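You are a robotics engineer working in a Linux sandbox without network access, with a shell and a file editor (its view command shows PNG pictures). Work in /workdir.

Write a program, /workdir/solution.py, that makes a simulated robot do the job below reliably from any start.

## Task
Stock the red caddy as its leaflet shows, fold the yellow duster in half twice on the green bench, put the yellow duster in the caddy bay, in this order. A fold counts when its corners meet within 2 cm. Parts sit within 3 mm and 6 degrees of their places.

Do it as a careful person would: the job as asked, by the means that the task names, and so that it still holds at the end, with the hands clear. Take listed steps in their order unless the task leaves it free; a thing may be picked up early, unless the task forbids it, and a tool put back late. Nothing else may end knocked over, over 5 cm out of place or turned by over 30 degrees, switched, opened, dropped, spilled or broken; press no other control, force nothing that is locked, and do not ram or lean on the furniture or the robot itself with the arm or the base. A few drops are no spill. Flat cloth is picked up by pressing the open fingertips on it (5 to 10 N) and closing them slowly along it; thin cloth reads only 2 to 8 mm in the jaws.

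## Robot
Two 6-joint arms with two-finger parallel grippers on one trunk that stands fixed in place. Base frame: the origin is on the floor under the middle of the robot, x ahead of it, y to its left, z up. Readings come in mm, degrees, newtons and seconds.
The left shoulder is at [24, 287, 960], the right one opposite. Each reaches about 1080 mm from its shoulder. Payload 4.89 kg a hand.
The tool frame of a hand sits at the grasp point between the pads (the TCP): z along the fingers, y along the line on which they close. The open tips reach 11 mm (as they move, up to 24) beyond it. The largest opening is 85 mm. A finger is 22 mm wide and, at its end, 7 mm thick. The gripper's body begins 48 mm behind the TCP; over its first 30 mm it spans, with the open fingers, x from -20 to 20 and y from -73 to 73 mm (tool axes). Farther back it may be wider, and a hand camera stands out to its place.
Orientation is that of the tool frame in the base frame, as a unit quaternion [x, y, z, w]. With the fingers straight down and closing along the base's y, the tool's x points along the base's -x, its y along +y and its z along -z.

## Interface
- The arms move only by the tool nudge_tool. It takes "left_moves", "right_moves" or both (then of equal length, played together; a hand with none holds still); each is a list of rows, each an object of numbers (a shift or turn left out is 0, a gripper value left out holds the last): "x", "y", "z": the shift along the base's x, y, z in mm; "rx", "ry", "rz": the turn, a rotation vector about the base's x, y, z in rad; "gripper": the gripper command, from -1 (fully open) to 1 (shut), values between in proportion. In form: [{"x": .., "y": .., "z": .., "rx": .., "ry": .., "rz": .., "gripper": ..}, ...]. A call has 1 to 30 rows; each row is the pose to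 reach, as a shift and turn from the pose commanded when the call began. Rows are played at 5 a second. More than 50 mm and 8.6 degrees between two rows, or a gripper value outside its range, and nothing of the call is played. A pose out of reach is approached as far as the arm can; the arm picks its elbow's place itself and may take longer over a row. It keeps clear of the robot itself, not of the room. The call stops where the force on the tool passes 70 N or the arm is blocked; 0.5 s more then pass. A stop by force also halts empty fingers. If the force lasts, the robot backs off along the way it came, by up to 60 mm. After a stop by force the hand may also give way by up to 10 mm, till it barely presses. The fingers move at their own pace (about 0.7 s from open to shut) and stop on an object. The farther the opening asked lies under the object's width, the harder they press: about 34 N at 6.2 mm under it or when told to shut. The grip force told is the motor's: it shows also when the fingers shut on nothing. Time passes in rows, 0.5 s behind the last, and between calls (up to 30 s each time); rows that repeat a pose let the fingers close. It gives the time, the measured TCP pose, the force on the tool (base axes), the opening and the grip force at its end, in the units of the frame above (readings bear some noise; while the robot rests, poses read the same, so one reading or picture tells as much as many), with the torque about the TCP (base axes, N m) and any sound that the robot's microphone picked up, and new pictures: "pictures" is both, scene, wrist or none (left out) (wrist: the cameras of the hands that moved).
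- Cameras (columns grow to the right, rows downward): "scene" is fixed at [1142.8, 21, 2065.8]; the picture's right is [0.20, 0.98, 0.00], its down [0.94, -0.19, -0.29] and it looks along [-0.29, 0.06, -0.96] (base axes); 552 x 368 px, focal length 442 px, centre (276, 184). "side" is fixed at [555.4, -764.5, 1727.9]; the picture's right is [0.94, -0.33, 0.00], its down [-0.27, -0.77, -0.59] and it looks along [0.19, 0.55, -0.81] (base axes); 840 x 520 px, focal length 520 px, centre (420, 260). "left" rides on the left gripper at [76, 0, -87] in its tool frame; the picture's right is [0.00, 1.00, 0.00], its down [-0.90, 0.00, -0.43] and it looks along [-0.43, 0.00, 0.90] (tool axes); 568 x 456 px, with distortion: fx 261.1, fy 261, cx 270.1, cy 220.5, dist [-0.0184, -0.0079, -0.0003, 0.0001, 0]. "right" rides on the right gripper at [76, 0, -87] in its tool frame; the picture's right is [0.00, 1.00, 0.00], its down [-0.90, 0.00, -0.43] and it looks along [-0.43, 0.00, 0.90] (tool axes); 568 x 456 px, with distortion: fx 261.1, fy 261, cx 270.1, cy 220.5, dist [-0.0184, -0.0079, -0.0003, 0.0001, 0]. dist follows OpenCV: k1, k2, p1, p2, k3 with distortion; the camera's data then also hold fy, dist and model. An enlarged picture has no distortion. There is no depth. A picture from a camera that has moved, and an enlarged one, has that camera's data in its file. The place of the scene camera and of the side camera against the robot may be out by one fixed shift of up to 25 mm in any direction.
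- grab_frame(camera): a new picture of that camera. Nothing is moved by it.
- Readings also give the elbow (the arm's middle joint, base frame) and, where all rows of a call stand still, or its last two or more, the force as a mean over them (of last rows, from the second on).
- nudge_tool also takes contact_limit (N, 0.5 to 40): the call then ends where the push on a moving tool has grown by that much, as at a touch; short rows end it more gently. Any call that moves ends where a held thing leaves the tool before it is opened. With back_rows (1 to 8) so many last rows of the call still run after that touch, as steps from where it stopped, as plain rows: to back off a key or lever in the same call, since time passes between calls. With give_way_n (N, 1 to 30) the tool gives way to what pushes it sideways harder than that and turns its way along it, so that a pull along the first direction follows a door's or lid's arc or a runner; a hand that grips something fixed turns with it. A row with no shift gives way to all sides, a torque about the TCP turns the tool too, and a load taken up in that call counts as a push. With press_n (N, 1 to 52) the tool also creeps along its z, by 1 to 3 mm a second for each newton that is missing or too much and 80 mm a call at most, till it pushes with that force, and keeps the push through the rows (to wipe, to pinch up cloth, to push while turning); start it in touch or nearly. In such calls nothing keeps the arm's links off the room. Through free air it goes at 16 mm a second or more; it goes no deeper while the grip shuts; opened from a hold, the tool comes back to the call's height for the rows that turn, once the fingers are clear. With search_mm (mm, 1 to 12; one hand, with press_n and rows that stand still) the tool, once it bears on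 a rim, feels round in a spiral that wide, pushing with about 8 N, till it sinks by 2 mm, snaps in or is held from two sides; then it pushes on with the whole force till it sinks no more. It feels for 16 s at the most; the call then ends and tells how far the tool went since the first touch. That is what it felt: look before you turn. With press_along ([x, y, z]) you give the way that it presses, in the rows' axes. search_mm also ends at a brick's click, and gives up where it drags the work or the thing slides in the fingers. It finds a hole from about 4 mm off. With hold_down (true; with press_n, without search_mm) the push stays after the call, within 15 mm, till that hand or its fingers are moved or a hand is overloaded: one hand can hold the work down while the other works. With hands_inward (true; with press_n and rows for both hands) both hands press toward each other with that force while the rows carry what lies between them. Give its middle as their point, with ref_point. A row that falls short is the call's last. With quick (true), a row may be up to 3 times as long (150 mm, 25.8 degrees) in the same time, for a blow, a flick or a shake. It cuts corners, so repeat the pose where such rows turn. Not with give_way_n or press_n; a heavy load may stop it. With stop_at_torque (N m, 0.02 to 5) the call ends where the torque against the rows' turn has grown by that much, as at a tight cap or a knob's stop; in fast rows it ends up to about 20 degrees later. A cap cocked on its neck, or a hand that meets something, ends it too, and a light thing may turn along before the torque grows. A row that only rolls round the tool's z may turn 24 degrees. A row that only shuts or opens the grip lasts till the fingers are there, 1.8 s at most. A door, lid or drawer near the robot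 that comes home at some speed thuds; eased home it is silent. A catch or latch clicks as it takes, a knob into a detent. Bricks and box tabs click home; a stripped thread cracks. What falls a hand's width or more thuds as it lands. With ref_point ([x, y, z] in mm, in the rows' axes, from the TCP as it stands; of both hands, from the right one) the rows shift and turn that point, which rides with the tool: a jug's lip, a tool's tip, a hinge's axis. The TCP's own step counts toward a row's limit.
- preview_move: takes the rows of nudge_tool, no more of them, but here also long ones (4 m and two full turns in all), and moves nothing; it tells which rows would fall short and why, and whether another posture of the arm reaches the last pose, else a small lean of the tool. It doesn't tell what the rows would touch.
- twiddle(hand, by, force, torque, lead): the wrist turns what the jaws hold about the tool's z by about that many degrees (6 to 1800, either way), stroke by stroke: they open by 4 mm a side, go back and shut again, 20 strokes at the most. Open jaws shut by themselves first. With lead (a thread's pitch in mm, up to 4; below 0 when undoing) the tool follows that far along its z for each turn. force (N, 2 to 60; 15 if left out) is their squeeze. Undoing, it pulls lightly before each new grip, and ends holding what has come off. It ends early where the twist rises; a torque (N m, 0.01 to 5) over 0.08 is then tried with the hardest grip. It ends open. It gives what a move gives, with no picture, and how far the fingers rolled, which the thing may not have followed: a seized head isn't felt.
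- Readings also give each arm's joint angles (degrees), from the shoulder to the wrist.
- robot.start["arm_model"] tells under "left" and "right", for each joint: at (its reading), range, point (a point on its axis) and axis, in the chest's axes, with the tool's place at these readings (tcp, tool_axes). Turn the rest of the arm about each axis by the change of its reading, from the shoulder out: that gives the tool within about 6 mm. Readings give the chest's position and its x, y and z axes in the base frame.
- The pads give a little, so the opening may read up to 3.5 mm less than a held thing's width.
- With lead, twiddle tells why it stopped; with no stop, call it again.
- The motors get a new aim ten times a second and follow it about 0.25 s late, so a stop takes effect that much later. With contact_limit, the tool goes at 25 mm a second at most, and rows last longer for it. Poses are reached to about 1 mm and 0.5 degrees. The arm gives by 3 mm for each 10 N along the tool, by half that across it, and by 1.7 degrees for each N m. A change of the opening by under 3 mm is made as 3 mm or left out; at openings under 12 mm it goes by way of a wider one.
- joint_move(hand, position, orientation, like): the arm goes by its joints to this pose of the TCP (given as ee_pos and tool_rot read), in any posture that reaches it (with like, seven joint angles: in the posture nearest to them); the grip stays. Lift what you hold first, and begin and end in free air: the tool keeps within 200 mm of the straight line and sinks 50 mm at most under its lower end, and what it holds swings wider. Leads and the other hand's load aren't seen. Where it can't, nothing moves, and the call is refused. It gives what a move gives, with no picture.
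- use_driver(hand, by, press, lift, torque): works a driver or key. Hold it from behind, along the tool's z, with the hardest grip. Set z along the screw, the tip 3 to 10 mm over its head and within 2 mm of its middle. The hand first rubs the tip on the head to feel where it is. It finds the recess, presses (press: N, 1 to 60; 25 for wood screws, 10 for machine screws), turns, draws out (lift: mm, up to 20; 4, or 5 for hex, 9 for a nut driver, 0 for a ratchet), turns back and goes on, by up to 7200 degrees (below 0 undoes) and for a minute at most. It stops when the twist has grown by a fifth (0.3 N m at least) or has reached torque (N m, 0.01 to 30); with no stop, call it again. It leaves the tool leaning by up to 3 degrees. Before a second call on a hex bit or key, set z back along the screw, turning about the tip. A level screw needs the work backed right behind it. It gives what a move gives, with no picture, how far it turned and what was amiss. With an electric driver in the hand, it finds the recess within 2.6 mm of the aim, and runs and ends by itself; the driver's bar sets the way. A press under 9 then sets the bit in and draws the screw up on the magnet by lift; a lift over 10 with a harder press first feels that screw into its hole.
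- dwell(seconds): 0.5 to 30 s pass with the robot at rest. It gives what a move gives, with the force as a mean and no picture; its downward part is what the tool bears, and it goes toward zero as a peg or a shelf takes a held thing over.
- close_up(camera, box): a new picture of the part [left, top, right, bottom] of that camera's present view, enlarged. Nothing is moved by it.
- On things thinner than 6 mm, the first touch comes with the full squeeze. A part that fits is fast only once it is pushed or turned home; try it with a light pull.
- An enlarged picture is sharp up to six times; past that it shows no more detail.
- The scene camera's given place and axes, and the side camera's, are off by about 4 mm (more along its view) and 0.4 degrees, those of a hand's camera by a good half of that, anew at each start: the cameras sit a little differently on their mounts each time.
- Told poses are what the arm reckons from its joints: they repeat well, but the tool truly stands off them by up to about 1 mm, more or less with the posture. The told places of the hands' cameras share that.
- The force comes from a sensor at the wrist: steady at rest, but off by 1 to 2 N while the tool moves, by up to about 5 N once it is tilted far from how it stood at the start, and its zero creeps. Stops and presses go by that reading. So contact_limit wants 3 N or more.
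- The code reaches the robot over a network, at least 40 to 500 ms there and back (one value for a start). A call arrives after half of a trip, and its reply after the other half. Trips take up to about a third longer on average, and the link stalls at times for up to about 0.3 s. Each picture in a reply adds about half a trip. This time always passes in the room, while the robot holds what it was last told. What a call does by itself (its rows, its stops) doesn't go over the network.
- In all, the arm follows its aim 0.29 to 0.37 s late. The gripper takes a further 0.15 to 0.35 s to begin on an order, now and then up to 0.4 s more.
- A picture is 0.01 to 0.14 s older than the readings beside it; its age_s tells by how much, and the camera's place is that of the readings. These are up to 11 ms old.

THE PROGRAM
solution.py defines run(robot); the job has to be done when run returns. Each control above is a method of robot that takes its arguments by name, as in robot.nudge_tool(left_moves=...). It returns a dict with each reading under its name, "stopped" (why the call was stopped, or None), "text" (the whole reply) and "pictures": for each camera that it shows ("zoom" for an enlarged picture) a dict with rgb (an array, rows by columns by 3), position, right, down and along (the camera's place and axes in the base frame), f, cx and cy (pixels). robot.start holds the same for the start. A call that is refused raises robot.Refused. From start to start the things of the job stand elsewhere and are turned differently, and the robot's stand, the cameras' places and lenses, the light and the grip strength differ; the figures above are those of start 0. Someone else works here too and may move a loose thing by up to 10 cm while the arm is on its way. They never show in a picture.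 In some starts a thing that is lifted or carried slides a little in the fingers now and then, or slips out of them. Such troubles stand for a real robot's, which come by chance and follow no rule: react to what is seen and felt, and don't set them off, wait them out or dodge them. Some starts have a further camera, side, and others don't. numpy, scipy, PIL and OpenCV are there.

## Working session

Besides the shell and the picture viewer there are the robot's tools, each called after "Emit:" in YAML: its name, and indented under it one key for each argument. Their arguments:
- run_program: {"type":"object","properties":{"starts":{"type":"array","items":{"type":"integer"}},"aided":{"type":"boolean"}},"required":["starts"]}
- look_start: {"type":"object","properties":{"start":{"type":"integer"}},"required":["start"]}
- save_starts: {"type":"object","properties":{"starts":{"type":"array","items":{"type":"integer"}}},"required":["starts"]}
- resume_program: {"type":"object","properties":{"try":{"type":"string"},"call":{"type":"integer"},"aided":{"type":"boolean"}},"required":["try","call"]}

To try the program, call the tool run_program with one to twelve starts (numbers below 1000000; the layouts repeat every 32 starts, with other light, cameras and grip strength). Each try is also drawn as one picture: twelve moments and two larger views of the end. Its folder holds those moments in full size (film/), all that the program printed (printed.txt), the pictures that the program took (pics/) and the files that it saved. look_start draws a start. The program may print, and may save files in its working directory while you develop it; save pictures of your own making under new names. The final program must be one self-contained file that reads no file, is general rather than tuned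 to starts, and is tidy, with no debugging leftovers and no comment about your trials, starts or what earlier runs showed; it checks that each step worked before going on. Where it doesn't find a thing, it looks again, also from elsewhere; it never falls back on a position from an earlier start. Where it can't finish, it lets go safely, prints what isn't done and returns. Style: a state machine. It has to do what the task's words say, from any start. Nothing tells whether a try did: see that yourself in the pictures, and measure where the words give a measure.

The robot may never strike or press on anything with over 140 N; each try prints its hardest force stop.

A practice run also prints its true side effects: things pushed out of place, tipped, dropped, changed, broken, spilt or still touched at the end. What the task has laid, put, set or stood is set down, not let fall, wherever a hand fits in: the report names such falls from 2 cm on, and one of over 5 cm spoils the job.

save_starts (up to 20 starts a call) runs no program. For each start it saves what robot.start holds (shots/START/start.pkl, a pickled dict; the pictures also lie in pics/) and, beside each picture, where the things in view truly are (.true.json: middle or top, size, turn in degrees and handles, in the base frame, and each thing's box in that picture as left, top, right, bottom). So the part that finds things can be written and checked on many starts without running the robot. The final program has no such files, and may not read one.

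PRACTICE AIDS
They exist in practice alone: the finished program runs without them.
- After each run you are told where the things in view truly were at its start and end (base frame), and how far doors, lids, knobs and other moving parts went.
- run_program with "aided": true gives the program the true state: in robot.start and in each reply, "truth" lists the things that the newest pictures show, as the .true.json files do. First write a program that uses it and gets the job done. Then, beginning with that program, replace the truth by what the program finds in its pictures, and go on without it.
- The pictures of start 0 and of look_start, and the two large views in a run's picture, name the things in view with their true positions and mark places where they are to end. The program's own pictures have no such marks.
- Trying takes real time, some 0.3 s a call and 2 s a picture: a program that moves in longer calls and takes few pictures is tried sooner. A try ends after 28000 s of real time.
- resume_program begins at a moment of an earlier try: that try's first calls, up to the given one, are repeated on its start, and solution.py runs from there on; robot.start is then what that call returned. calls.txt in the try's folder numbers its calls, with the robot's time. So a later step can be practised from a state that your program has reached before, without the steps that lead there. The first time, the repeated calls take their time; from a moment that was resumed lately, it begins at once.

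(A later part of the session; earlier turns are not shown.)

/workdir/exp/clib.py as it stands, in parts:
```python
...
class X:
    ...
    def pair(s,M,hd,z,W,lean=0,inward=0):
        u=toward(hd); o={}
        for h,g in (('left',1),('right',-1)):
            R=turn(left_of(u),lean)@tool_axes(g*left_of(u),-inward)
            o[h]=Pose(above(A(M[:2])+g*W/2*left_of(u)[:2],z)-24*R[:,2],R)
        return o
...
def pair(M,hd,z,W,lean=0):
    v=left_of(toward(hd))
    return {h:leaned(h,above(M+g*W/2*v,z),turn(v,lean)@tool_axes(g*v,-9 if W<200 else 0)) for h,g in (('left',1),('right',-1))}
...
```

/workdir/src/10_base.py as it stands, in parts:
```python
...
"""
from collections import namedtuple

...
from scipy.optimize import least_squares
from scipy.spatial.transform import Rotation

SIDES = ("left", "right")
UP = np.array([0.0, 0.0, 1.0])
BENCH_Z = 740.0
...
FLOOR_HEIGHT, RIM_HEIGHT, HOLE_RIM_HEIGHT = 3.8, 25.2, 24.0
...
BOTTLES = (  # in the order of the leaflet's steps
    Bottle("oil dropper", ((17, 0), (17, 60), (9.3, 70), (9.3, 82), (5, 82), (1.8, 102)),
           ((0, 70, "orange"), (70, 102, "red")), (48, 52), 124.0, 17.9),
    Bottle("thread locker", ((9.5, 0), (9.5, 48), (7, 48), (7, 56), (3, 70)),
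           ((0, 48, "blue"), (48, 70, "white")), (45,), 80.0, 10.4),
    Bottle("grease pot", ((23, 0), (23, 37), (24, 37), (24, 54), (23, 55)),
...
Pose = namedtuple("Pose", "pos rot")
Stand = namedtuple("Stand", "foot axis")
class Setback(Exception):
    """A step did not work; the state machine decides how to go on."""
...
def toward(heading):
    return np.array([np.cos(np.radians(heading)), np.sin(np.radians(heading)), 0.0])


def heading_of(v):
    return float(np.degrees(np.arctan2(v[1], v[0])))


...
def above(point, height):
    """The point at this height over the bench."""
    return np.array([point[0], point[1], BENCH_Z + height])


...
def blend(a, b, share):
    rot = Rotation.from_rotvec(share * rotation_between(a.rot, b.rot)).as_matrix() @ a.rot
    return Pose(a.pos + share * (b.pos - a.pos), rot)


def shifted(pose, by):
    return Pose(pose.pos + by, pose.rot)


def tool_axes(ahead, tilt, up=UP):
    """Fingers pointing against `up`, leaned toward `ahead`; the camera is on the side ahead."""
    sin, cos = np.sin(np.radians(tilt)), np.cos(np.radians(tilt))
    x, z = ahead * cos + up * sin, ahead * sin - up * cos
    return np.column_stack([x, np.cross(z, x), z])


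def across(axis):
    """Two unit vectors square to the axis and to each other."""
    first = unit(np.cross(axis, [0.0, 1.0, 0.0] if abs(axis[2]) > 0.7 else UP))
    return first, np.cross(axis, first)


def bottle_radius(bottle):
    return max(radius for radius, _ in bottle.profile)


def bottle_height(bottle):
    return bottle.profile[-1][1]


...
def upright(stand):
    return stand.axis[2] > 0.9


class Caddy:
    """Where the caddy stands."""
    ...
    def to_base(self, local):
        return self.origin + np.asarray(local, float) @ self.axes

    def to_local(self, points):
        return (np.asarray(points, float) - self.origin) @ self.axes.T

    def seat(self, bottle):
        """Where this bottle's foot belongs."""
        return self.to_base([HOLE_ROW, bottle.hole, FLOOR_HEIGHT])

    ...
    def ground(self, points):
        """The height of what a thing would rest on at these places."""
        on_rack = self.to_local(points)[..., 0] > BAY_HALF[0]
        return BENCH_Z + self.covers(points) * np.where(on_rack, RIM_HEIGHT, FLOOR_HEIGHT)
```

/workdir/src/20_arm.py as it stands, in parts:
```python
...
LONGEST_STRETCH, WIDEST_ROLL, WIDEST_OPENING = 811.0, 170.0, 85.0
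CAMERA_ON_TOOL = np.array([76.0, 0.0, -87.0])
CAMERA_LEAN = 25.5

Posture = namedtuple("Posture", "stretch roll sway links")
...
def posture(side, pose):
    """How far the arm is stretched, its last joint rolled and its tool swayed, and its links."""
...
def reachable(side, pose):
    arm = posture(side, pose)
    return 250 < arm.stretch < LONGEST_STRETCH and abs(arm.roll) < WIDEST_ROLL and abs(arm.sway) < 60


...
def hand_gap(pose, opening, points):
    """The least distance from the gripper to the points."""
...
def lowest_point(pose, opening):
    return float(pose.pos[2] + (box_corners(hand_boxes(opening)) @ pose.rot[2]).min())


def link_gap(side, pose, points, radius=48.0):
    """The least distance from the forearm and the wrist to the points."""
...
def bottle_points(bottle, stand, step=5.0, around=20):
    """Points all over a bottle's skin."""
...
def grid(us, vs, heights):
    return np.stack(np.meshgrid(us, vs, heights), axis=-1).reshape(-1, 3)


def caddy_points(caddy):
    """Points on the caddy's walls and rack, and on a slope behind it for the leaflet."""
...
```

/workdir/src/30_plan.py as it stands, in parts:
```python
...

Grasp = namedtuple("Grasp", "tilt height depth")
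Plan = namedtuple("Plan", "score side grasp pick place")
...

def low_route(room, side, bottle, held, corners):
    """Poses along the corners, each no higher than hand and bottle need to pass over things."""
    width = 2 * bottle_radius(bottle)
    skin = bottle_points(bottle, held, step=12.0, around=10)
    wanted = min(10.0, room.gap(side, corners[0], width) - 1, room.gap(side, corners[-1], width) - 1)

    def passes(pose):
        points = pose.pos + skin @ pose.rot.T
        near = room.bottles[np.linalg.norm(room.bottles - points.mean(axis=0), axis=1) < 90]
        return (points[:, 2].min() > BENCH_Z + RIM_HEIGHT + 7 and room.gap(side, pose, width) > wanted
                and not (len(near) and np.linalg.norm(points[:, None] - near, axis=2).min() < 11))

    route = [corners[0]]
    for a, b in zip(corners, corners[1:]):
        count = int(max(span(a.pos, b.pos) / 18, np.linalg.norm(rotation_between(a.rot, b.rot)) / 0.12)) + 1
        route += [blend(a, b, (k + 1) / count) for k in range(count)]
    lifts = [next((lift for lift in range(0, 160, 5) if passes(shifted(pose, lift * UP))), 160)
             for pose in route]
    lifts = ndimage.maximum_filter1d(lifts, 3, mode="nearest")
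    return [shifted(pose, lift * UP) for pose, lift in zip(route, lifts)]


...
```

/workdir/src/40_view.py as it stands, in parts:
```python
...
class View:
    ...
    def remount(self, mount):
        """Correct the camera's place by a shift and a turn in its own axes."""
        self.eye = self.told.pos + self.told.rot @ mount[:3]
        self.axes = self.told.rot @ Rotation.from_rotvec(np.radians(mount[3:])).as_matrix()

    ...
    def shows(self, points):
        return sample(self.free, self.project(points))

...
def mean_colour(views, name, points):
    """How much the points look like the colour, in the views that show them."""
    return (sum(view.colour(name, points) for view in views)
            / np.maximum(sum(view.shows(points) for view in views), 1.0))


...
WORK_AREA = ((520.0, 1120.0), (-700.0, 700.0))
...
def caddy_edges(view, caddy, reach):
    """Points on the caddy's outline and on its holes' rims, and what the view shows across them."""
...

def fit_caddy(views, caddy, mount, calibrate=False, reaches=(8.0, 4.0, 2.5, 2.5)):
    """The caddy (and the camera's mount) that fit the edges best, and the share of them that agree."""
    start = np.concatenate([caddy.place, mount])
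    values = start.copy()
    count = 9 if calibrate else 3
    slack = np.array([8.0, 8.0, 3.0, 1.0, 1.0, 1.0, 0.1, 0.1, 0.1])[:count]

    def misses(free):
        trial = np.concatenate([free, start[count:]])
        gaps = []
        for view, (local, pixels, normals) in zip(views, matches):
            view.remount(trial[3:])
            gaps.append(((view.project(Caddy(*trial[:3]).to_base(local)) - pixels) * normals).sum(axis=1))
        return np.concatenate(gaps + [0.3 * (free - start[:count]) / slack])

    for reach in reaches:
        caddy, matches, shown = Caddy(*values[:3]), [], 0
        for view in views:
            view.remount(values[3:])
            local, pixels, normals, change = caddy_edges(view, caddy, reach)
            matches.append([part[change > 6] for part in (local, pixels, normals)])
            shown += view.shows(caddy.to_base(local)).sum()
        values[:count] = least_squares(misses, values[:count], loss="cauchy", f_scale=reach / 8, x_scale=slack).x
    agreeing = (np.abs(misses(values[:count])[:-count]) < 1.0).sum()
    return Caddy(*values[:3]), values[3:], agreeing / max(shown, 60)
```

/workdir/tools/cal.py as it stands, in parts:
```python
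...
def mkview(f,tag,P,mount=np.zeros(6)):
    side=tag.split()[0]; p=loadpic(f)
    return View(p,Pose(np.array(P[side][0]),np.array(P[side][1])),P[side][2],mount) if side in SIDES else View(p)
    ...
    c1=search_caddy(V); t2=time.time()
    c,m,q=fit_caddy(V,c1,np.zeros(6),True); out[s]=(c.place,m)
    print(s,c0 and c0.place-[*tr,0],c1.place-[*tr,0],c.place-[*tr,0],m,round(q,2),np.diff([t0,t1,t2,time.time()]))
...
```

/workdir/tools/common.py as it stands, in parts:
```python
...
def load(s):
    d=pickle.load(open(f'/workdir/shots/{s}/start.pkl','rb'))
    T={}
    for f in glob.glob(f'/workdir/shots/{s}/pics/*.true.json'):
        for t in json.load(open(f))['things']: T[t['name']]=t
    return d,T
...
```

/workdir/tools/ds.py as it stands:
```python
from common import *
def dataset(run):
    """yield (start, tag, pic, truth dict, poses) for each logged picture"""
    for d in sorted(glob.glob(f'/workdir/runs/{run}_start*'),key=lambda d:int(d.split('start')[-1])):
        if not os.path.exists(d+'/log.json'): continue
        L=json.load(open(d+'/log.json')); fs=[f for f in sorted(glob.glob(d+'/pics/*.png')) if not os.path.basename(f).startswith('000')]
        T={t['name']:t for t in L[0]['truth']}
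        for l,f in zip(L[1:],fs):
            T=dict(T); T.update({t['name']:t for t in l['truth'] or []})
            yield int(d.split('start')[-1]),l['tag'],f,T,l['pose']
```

View /tmp/a.png

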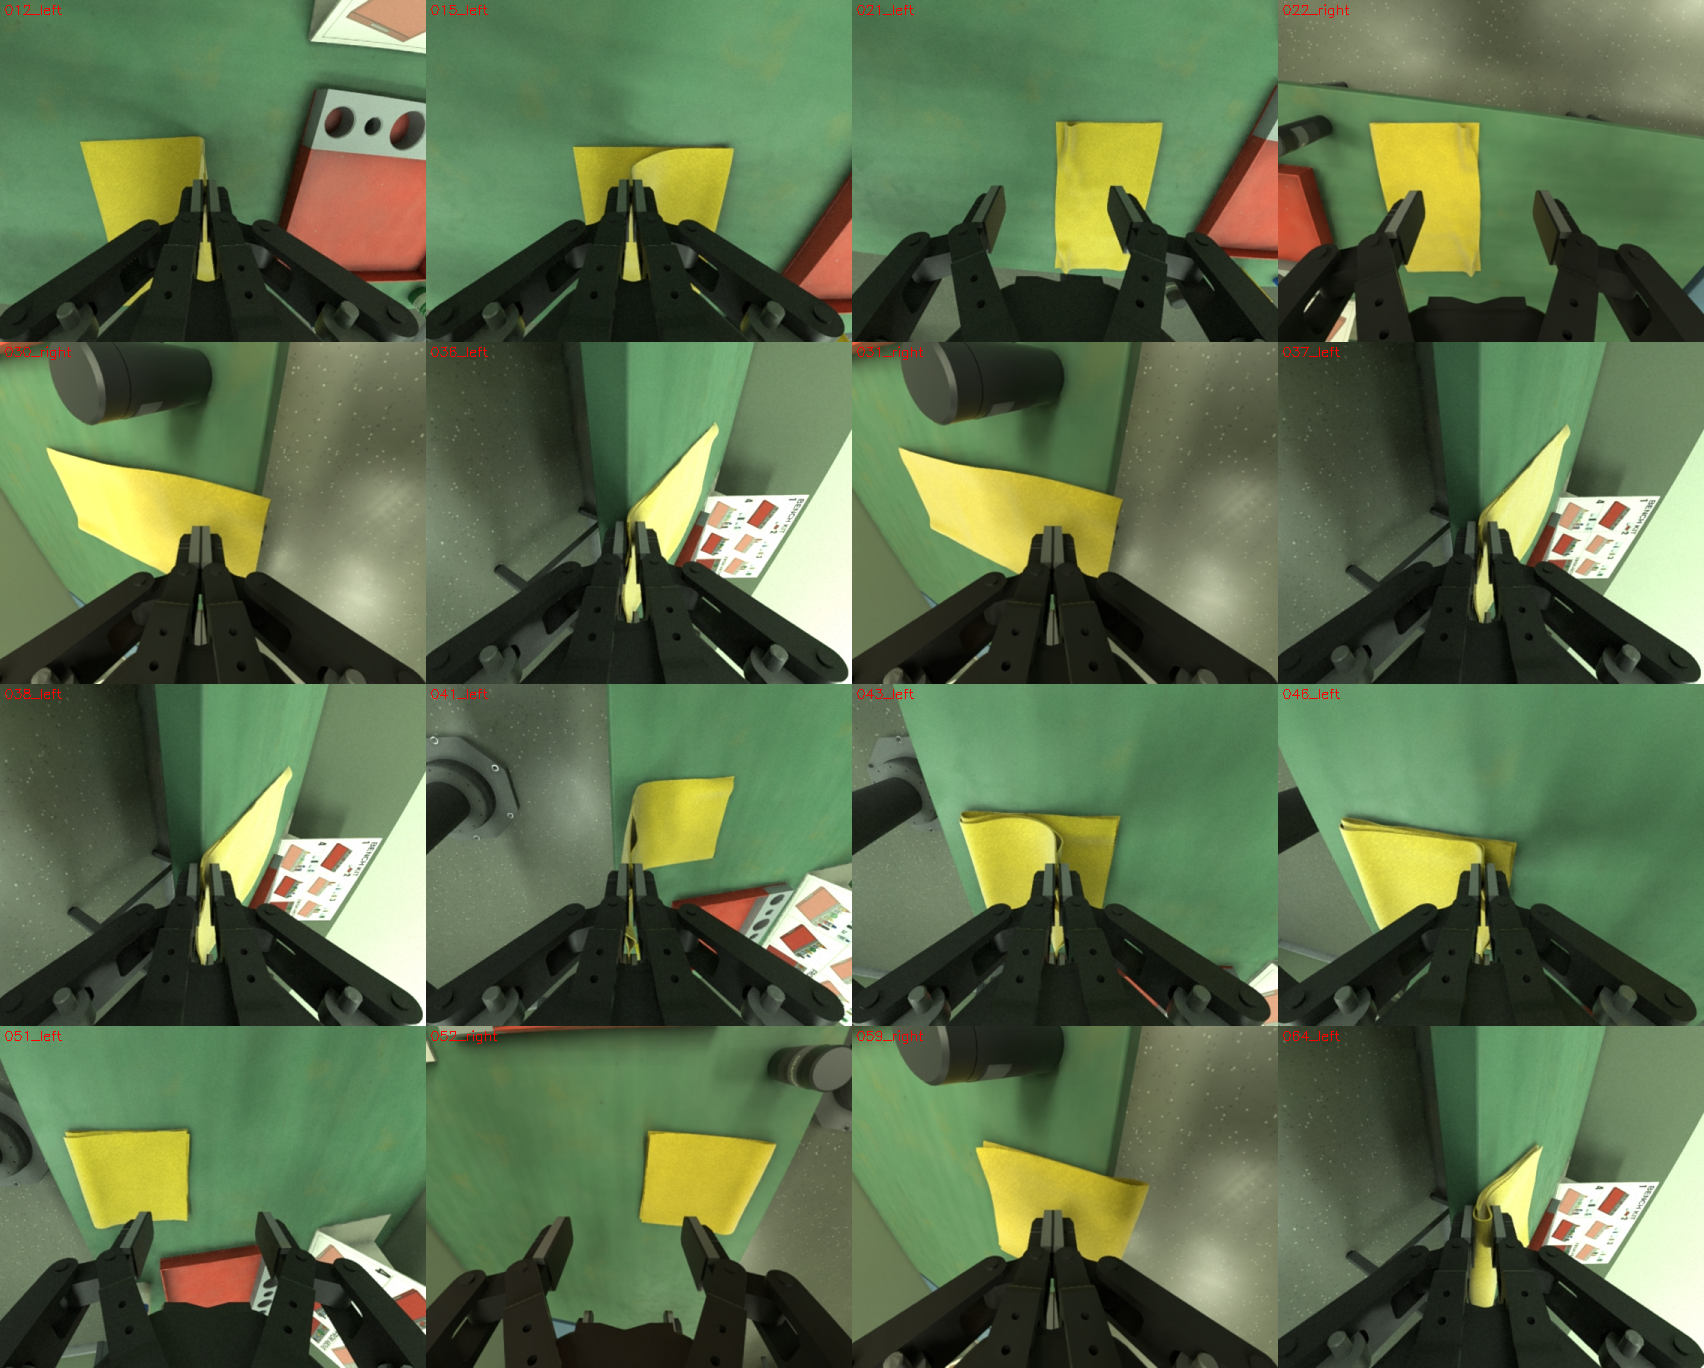

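```bash
cd /workdir; python3 - <<'E'
s=open('src/10_base.py').read()
s=s.replace("from collections import namedtuple","from collections import Counter, namedtuple")
s=s.replace("from scipy.spatial.transform import Rotation","from scipy.spatial.transform import Rotation\nfrom scipy.stats import siegelslopes")
s=s.replace("    return stand.axis[2] > 0.9\n",'''    return stand.axis[2] > 0.99


def middle_of(bottle, stand):
    return stand.foot + bottle_height(bottle) / 2 * stand.axis


class Bench:
    """The bench's front edge: a point on it and the heading from there into the bench."""

    def __init__(self, point, heading):
        self.point, self.heading = above(point, 0.0), heading
        self.inward, self.left = toward(heading), toward(heading + 90)

    def depth(self, points):
        return (points - self.point) @ self.inward

    def at_depth(self, point, depth):
        """The place level with this point that lies so far in from the edge."""
        return above(point + (depth - self.depth(point)) * self.inward, 0.0)
''')
open('src/10_base.py','w').write(s)

s=open('src/40_view.py').read()
s=s.replace('''def fit_caddy(views, caddy, mount, calibrate=False, reaches=(8.0, 4.0, 2.5, 2.5)):
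    """The caddy (and the camera's mount) that fit the edges best, and the share of them that agree."""
    start = np.concatenate([caddy.place, mount])
    values = start.copy()
    count = 9 if calibrate else 3
    slack = np.array([8.0, 8.0, 3.0, 1.0, 1.0, 1.0, 0.1, 0.1, 0.1])[:count]

    def misses(free):
        trial = np.concatenate([free, start[count:]])
        gaps = []
''','''def fit_caddy(views, caddy, mount, caddy_slack, mount_slack):
    """The caddy and the camera's mount that fit the edges best, and the share of them that agree."""
    values = start = np.concatenate([caddy.place, mount])
    slack = np.concatenate([caddy_slack * np.array([1.0, 1.0, 0.3]), mount_slack * np.repeat([1.0, 0.1], 3)])

    def misses(trial):
        gaps = []
''')
a=s.index("        return np.concatenate(gaps + [0.3")
s=s[:a]+'''        return np.concatenate(gaps)

    def costs(trial, scale):
        gaps = misses(trial) / scale
        return np.concatenate([0.5 * np.sign(gaps) * np.sqrt(np.log1p(gaps ** 2)), (trial - start) / slack])

    for reach in (8.0, 4.0, 2.5, 2.5):
        caddy, matches, shown = Caddy(*values[:3]), [], 0
        for view in views:
            view.remount(values[3:])
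            local, pixels, normals, change = caddy_edges(view, caddy, reach)
            matches.append([part[change > 6] for part in (local, pixels, normals)])
            shown += view.shows(caddy.to_base(local)).sum()
        values = least_squares(costs, values, x_scale=slack, args=(reach / 8,)).x
    return Caddy(*values[:3]), values[3:], (np.abs(misses(values)) < 1.0).sum() / max(shown, 60)


def find_bench(views, caddy):
    """The bench's front edge: where, coming from the robot, the green begins."""
    xs, ys = np.arange(WORK_AREA[0][0] - 60, caddy.origin[0], 1.0), caddy.origin[1] + np.arange(-250, 600, 10.0)
    points = grid(xs, ys, [BENCH_Z]).reshape(len(ys), len(xs), 3)
    green = ndimage.uniform_filter1d(mean_colour(views, "bench", points), 9)
    shown = ndimage.minimum_filter1d(sum(view.shows(points) for view in views), 31) > 0.9
    rise = (green[:, 10:] - green[:, :-10]) * shown[:, 5:-5]
    rows = (rise.max(axis=1) > 0.5) & (green[np.arange(len(ys)), (rise.argmax(axis=1) - 12).clip(0)] < 0.3)
    if rows.sum() < 20:
        return None
    slope, offset = siegelslopes(xs[5:-5][rise.argmax(axis=1)][rows], ys[rows])
    return Bench((offset, 0.0), -np.degrees(np.arctan(slope)))
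'''
open('src/40_view.py','w').write(s)

s=open('src/30_plan.py').read()
a=s.index('Grasp = named'); b=s.index('def low_route')
s=s[:a]+'''# A grasp: the fingers' tilt to the bottle's axis, the height on the bottle, how far beyond the
# TCP the axis passes, and how much wider than the bottle the jaws come down on it.
Grasp = namedtuple("Grasp", "tilt height depth slack")
Plan = namedtuple("Plan", "score side grasp pick place goal")
RELEASE_SLACK = 7.0


def grasp_pose(stand, ahead, grasp):
    rot = tool_axes(ahead, grasp.tilt, stand.axis)
    return Pose(stand.foot + grasp.height * stand.axis - grasp.depth * rot[:, 2], rot)


class Room:
    """What the arm has to keep clear of while it handles one bottle."""

    def __init__(self, caddy, bench, others):
        self.caddy, self.bench = caddy, bench
        self.bottles = np.vstack([np.zeros((1, 3))] + [bottle_points(*other) for other in others.items()])
        self.fixed = caddy_points(caddy)
        self.coarse = np.vstack([self.bottles[::5], self.fixed[::5]])

    def gap(self, side, pose, opening):
        """The room around the arm; close to the bench and the caddy a small gap will do."""
        floor = self.caddy.ground(pose.pos).clip(max=BENCH_Z + FLOOR_HEIGHT)
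        gap = 5 * (min(lowest_point(pose, opening), lowest_point(pose, opening - 20)) - floor)
        if gap < 0:
            return gap
        ends = np.vstack(posture(side, pose).links)
        lowest_link = ends[self.bench.depth(ends) > -60, 2].min(initial=np.inf)
        return min(gap, hand_gap(pose, opening, self.bottles), 3 * hand_gap(pose, opening, self.fixed),
                   link_gap(side, pose, self.coarse) / 2, (lowest_link - 48 - BENCH_Z) / 2)


def grasps_for(bottle, stand, slack):
    if upright(stand):
        return [Grasp(tilt, height, 6.0, slack) for tilt in (30, 36, 42, 22, 12) for height in bottle.grips]
    heights = (bottle.grips[0] - 4, 0.4 * bottle_height(bottle))
    return [Grasp(tilt, height, depth, slack)
            for tilt in (30, 44, 58, 66, 76, 90) for height in heights for depth in (6.0, 11.0, 16.0, 21.0)]


def holds_at(room, side, stand, grasp, opening, least_gap):
    """The poses for this grasp that the arm reaches with room to spare: (gap, strain, pose)."""
    first, second = across(stand.axis)
    angles = np.radians(np.arange(0, 360, 8 if upright(stand) else 15))
    found = []
    for ahead in np.outer(np.cos(angles), first) + np.outer(np.sin(angles), second):
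        pose = grasp_pose(stand, ahead, grasp)
        if pose.rot[2, 2] < -0.35 and reachable(side, pose) and reachable(side, shifted(pose, 70 * UP)):
            arm, gap = posture(side, pose), min(room.gap(side, pose, opening), 12.0)
            strain = max(arm.stretch - 790, 0) / 8 + abs(arm.sway) / 25 + max(abs(arm.roll) - 163, 0) / 4
            if gap > least_gap:
                found.append((gap, strain, pose))
    return found


def joins(side, pick, place):
    """Whether the wrist can turn straight from one pose to the other."""
    path = [shifted(blend(pick, place, share), 70 * UP) for share in np.linspace(0, 1, 9)]
    rolls = [posture(side, pose).roll for pose in path]
    return all(reachable(side, pose) for pose in path) and np.abs(np.diff(rolls)).max() < 60


def plan_move(room, side, bottle, stand, goals, slack, least_gap):
    """The best way for this hand to take a bottle from its stand to one of the goals, or None."""
    best = None
    width = 2 * bottle_radius(bottle)
    own_skin = bottle_points(bottle, stand)
    for grasp in grasps_for(bottle, stand, slack):
        picks = [pick for pick in holds_at(room, side, stand, grasp, width + slack, least_gap)
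                 if hand_gap(pick[2], width + slack, own_skin) > 3]
        for goal in goals if picks else []:
            places = holds_at(room, side, goal, grasp, width + RELEASE_SLACK, least_gap)
            pairs = [(min(pick[0], place[0]) + 0.2 * (pick[0] + place[0]) - pick[1] - place[1]
                      - abs(grasp.tilt - 30) / 8 - grasp.depth / 3, pick[2], place[2])
                     for pick in picks for place in places]
            for score, pick, place in sorted(pairs, key=lambda pair: -pair[0]):
                if best and score <= best.score:
                    break
                if joins(side, pick, place):
                    best = Plan(score, side, grasp, pick, place, goal)
    return best


def spare_stands(room, bottle, lying=False):
    """Clear places in the bay and in front of it, for a bottle to stand or to lie."""
    caddy, half = room.caddy, bottle_height(bottle) / 2
    spots = caddy.to_base(np.vstack([grid([-40, 30], [-70, 0, 70], [FLOOR_HEIGHT]), grid([-165], [-80, 80], [0])]))
    clear = 45 + half * lying
    spots = [spot for spot in spots
             if np.linalg.norm(room.bottles - spot, axis=1).min() > clear and room.bench.depth(spot) > clear]
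    if not lying:
        return [Stand(spot, UP) for spot in spots]
    return [Stand(spot + bottle_radius(bottle) * UP - half * axis, axis)
            for spot in spots for axis in (toward(150), toward(210))]


def first_plan(room, bottle, stand, goal_sets):
    """A plan to the first set of goals that can be served, with ample room if there is any."""
    for goals in goal_sets:
        for slack, least_gap in ((20.0, 4.0), (10.0, 2.0)):
            for side in ("right", "left"):
                plan = plan_move(room, side, bottle, stand, goals, slack, least_gap)
                if plan:
                    return plan
    return None


def viewpoint(room, side, target, distance, heading, tilt):
    """The reachable pose nearest to this heading and tilt from which the camera looks at the target."""
    choices = sorted((abs(h) + abs(t), h, t) for h in range(-90, 91, 10) for t in range(-10, 46, 5))
    for _, h, t in choices:
        rot = tool_axes(toward(heading + h), tilt + t)
        pose = Pose(target - rot @ (CAMERA_ON_TOOL + distance * CAMERA_SIGHT), rot)
        if (reachable(side, pose) and posture(side, pose).stretch < 800
                and room.gap(side, pose, WIDEST_OPENING) > 15):
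            return pose
    raise Setback(f"the {side} hand finds no place to look from")


'''+s[b:]
s=s.replace("RIM_HEIGHT + 7 and","RIM_HEIGHT + 12 and")
open('src/30_plan.py','w').write(s)
s=open('src/20_arm.py').read()
s=s.replace("CAMERA_LEAN = 25.5\n","CAMERA_SIGHT = np.array([-0.43, 0.0, 0.903])\n")
open('src/20_arm.py','w').write(s)
E
cd tools; sed -i 's/fit_caddy(V,c1,np.zeros(6),True)/fit_caddy(V,c1,np.zeros(6),20.,2.5)/' cal.py; python3 cal.py | head -12; cat > pl.py <<'E'
from cal import *
D=collections.defaultdict(list)
for r in dataset('029'): D[r[0]].append(r[1:])
cal=pickle.load(open('/tmp/cal.pkl','rb'))
for s in D:
    V=[mkview(f,tag,P,cal[s][1]) for tag,f,T,P in D[s][:3]]; b=find_bench(V,Caddy(*cal[s][0])); print(s,b.point[0].round(1),round(b.heading,2),end=' | ')
print()
rng=np.random.default_rng(1)
for s in (1,2,7,10):
    d,T=load(s); cad=Caddy(*T['caddy bay']['top'][:2],0); bench=Bench((T['green bench']['top'][0]-340,0),0)
    for i,b in enumerate(BOTTLES):
        st={k:Stand(cad.seat(k) if j<i else np.array(T[k.name]['centre'])-UP*bottle_height(k)/2,UP) for j,k in enumerate(BOTTLES) if k!=b}
        room=Room(cad,bench,st); o=[]
        for n in range(2):
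            ax=toward(rng.uniform(0,360)); c=cad.to_base([rng.uniform(-55,55),rng.uniform(-90,90),FLOOR_HEIGHT+b.profile[0][0]]); t0=time.time()
            p=first_plan(room,b,Stand(c-ax*bottle_height(b)/2,ax),[spare_stands(room,b),spare_stands(room,b,True)])
            o.append('%d %s %.0fs'%(heading_of(ax),p and (p.side[0],tuple(map(int,p.grasp)),cad.to_local(p.goal.foot).astype(int).tolist(),int(heading_of(p.place.rot[:,2]))),time.time()-t0))
        print(s,b.name[:5],' | '.join(o),flush=True)
E
python3 pl.py
```

```text
0 [2.5 5.  0. ] [-0.5 -1.   0. ] [0.45 0.18 0.13] [ 1.27  0.27 -1.   -0.16 -0.04 -0.23] 0.99 [0.65 1.21 0.12]
1 [-3.5 -2.   0. ] [-3.5 -5.   0. ] [ 0.51 -0.52 -0.23] [-0.45 -1.86 -2.54 -0.1  -0.14 -0.04] 0.99 [0.55 1.07 0.09]
2 [-11.5  -4.    0. ] [-2.5 -1.   0. ] [ 1.1   0.47 -0.12] [ 0.92 -2.83  2.56  0.05  0.06  0.  ] 0.99 [0.58 1.18 0.09]
3 [-3.5  6.   0. ] [-0.5 -3.   0. ] [-0.   -0.25 -0.13] [-0.54 -1.82  0.22  0.11 -0.15  0.29] 0.98 [0.58 0.98 0.09]
4 [  0.5 -12.    0. ] [0.5 0.  0. ] [ 0.36  0.08 -0.05] [ 1.37  0.79  2.21 -0.1   0.08 -0.01] 0.95 [0.56 1.   0.1 ]
5 [17.5  1.   0. ] [-3.5 -2.   0. ] [-1.09 -0.39 -0.09] [ 2.18 -0.76 -1.96 -0.03 -0.01  0.27] 0.98 [0.56 0.98 0.09]
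6 [-12.5   0.    0. ] [2.5 0.  0. ] [-0.41 -0.45 -0.14] [ 1.37  0.58  2.   -0.05 -0.19  0.09] 0.99 [0.5  0.95 0.09]
8 [ 2.5 -7.   0. ] [-6.5  2.   0. ] [-0.1  -0.09 -0.48] [ 0.46  1.34 -4.66 -0.04  0.28  0.36] 0.99 [0.52 1.05 0.09]
9 [11.5 -6.   0. ] [2.5 0.  0. ] [-0.37 -0.    0.05] [-1.7   2.36  5.23  0.07 -0.   -0.12] 0.98 [0.5  1.   0.09]
10 [  5.5 -10.    0. ] [2.5 2.  0. ] [ 1.21 -0.37 -0.13] [-0.33  2.23  2.71  0.13 -0.2   0.08] 0.99 [0.51 0.9  0.1 ]
11 [  2.5 -24.    0. ] [-6.5  3.   0. ] [-0.95  0.31 -0.04] [ 1.79  0.14  5.58 -0.02  0.15  0.3 ] 0.98 [0.48 0.95 0.08]
12 [ 2.5 12.   0. ] [-0.5 -3.   0. ] [-0.47 -0.91 -0.2 ] [-1.22  1.92 -2.24  0.16  0.05  0.19] 0.99 [0.44 0.91 0.08]
0 597.3 0.24 | 1 599.0 -0.0 | 2 648.0 -0.0 | 3 597.0 0.0 | 4 647.0 0.0 | 5 595.0 -0.0 | 6 596.0 0.0 | 8 596.0 -0.0 | 9 597.0 -0.0 | 10 598.0 -0.0 | 11 595.0 -0.0 | 12 596.0 0.0 | 
1 oil d -175 ('r', (44, 44, 16, 20), [-165, -80, 0], 172) 3s | -18 ('r', (58, 40, 16, 20), [-165, -80, 0], 172) 2s
1 threa -62 ('r', (66, 41, 21, 20), [-165, -80, 0], 172) 1s | 9 ('r', (90, 28, 21, 20), [-9, -87, 13], 15) 0s
1 greas 118 ('r', (44, 42, 6, 20), [-165, -80, 0], 172) 4s | 163 ('r', (44, 42, 6, 20), [-165, -80, 0], 172) 5s
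1 seala 73 ('r', (44, 54, 21, 20), [-165, -80, 0], 172) 1s | 100 ('r', (66, 30, 21, 20), [-165, -80, 0], 172) 0s
1 leak  -13 ('r', (90, 37, 6, 20), [0, -46, 23], 75) 2s | 99 ('r', (66, 37, 16, 20), [-165, -80, 0], 172) 1s
1 graph -174 ('r', (44, 30, 21, 20), [-165, -80, 0], 172) 3s | -80 ('r', (58, 54, 16, 20), [-165, -80, 0], 172) 3s
2 oil d 14 ('r', (90, 40, 11, 20), [4, -95, 20], 15) 1s | 22 ('r', (90, 40, 11, 20), [4, -95, 20], 15) 1s
2 threa -146 ('r', (66, 41, 21, 20), [-165, -80, 0], 140) 1s | -176 ('r', (66, 41, 21, 20), [-165, -80, 0], 140) 1s
2 greas 53 ('r', (66, 22, 21, 20), [-165, 80, 0], 35) 0s | -76 ('r', (44, 42, 6, 20), [-165, 80, 0], -172) 5s
2 seala 68 ('r', (66, 30, 21, 20), [-165, -80, 0], 131) 1s | -49 ('r', (90, 54, 16, 20), [-7, -88, 15], 15) 1s
2 leak  98 ('r', (44, 48, 16, 20), [-165, -80, 0], 180) 3s | -100 ('r', (44, 48, 11, 20), [-165, -80, 0], 180) 4s
2 graph 77 ('r', (66, 54, 21, 20), [-165, -80, 0], 140) 0s | -13 ('r', (66, 30, 16, 20), [-165, -80, 0], -27) 0s
7 oil d -37 ('r', (58, 44, 16, 20), [-40, 70, 3], -11) 2s | 8 ('r', (90, 40, 21, 20), [4, -44, 20], 75) 1s
7 threa -62 ('r', (66, 41, 21, 20), [-40, -70, 3], -100) 1s | 88 ('r', (66, 41, 21, 20), [-40, -70, 3], 116) 1s
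7 greas -60 ('r', (44, 42, 6, 20), [-165, 80, 0], -172) 5s | 59 ('r', (58, 42, 6, 20), [-165, 80, 0], 172) 4s
7 seala -111 ('r', (44, 54, 21, 20), [-165, 80, 0], -164) 1s | 2 ('r', (76, 30, 21, 20), [-7, 88, 15], 30) 1s
7 leak  38 ('r', (66, 37, 11, 20), [-165, -80, 0], 180) 1s | -98 ('r', (58, 37, 11, 20), [-165, -80, 0], 180) 3s
7 graph -47 ('r', (58, 30, 16, 20), [-165, -80, 0], 180) 1s | 123 ('r', (58, 30, 16, 20), [-165, -80, 0], 180) 3s
10 oil d -1 ('r', (66, 40, 16, 20), [-165, -80, 0], -11) 1s | 26 ('l', (58, 40, 21, 20), [-165, -80, 0], -11) 1s
10 threa -108 ('r', (66, 41, 21, 20), [-165, -80, 0], 156) 1s | 151 ('r', (66, 41, 21, 20), [-165, -80, 0], 156) 1s
10 greas -148 ('r', (44, 22, 6, 20), [-165, -80, 0], -172) 5s | 131 ('r', (58, 42, 6, 20), [-165, -80, 0], -172) 4s
10 seala 39 ('r', (66, 30, 21, 20), [-40, -70, 3], 35) 0s | 113 ('r', (58, 54, 21, 20), [-165, -80, 0], 172) 1s
10 leak  -10 ('r', (90, 48, 6, 20), [0, -46, 23], 75) 2s | -86 ('r', (44, 37, 11, 20), [-165, -80, 0], -172) 4s
10 graph -111 ('r', (58, 30, 16, 20), [-165, -80, 0], 180) 2s | 175 ('r', (44, 30, 21, 20), [-165, -80, 0], -172) 2s
```

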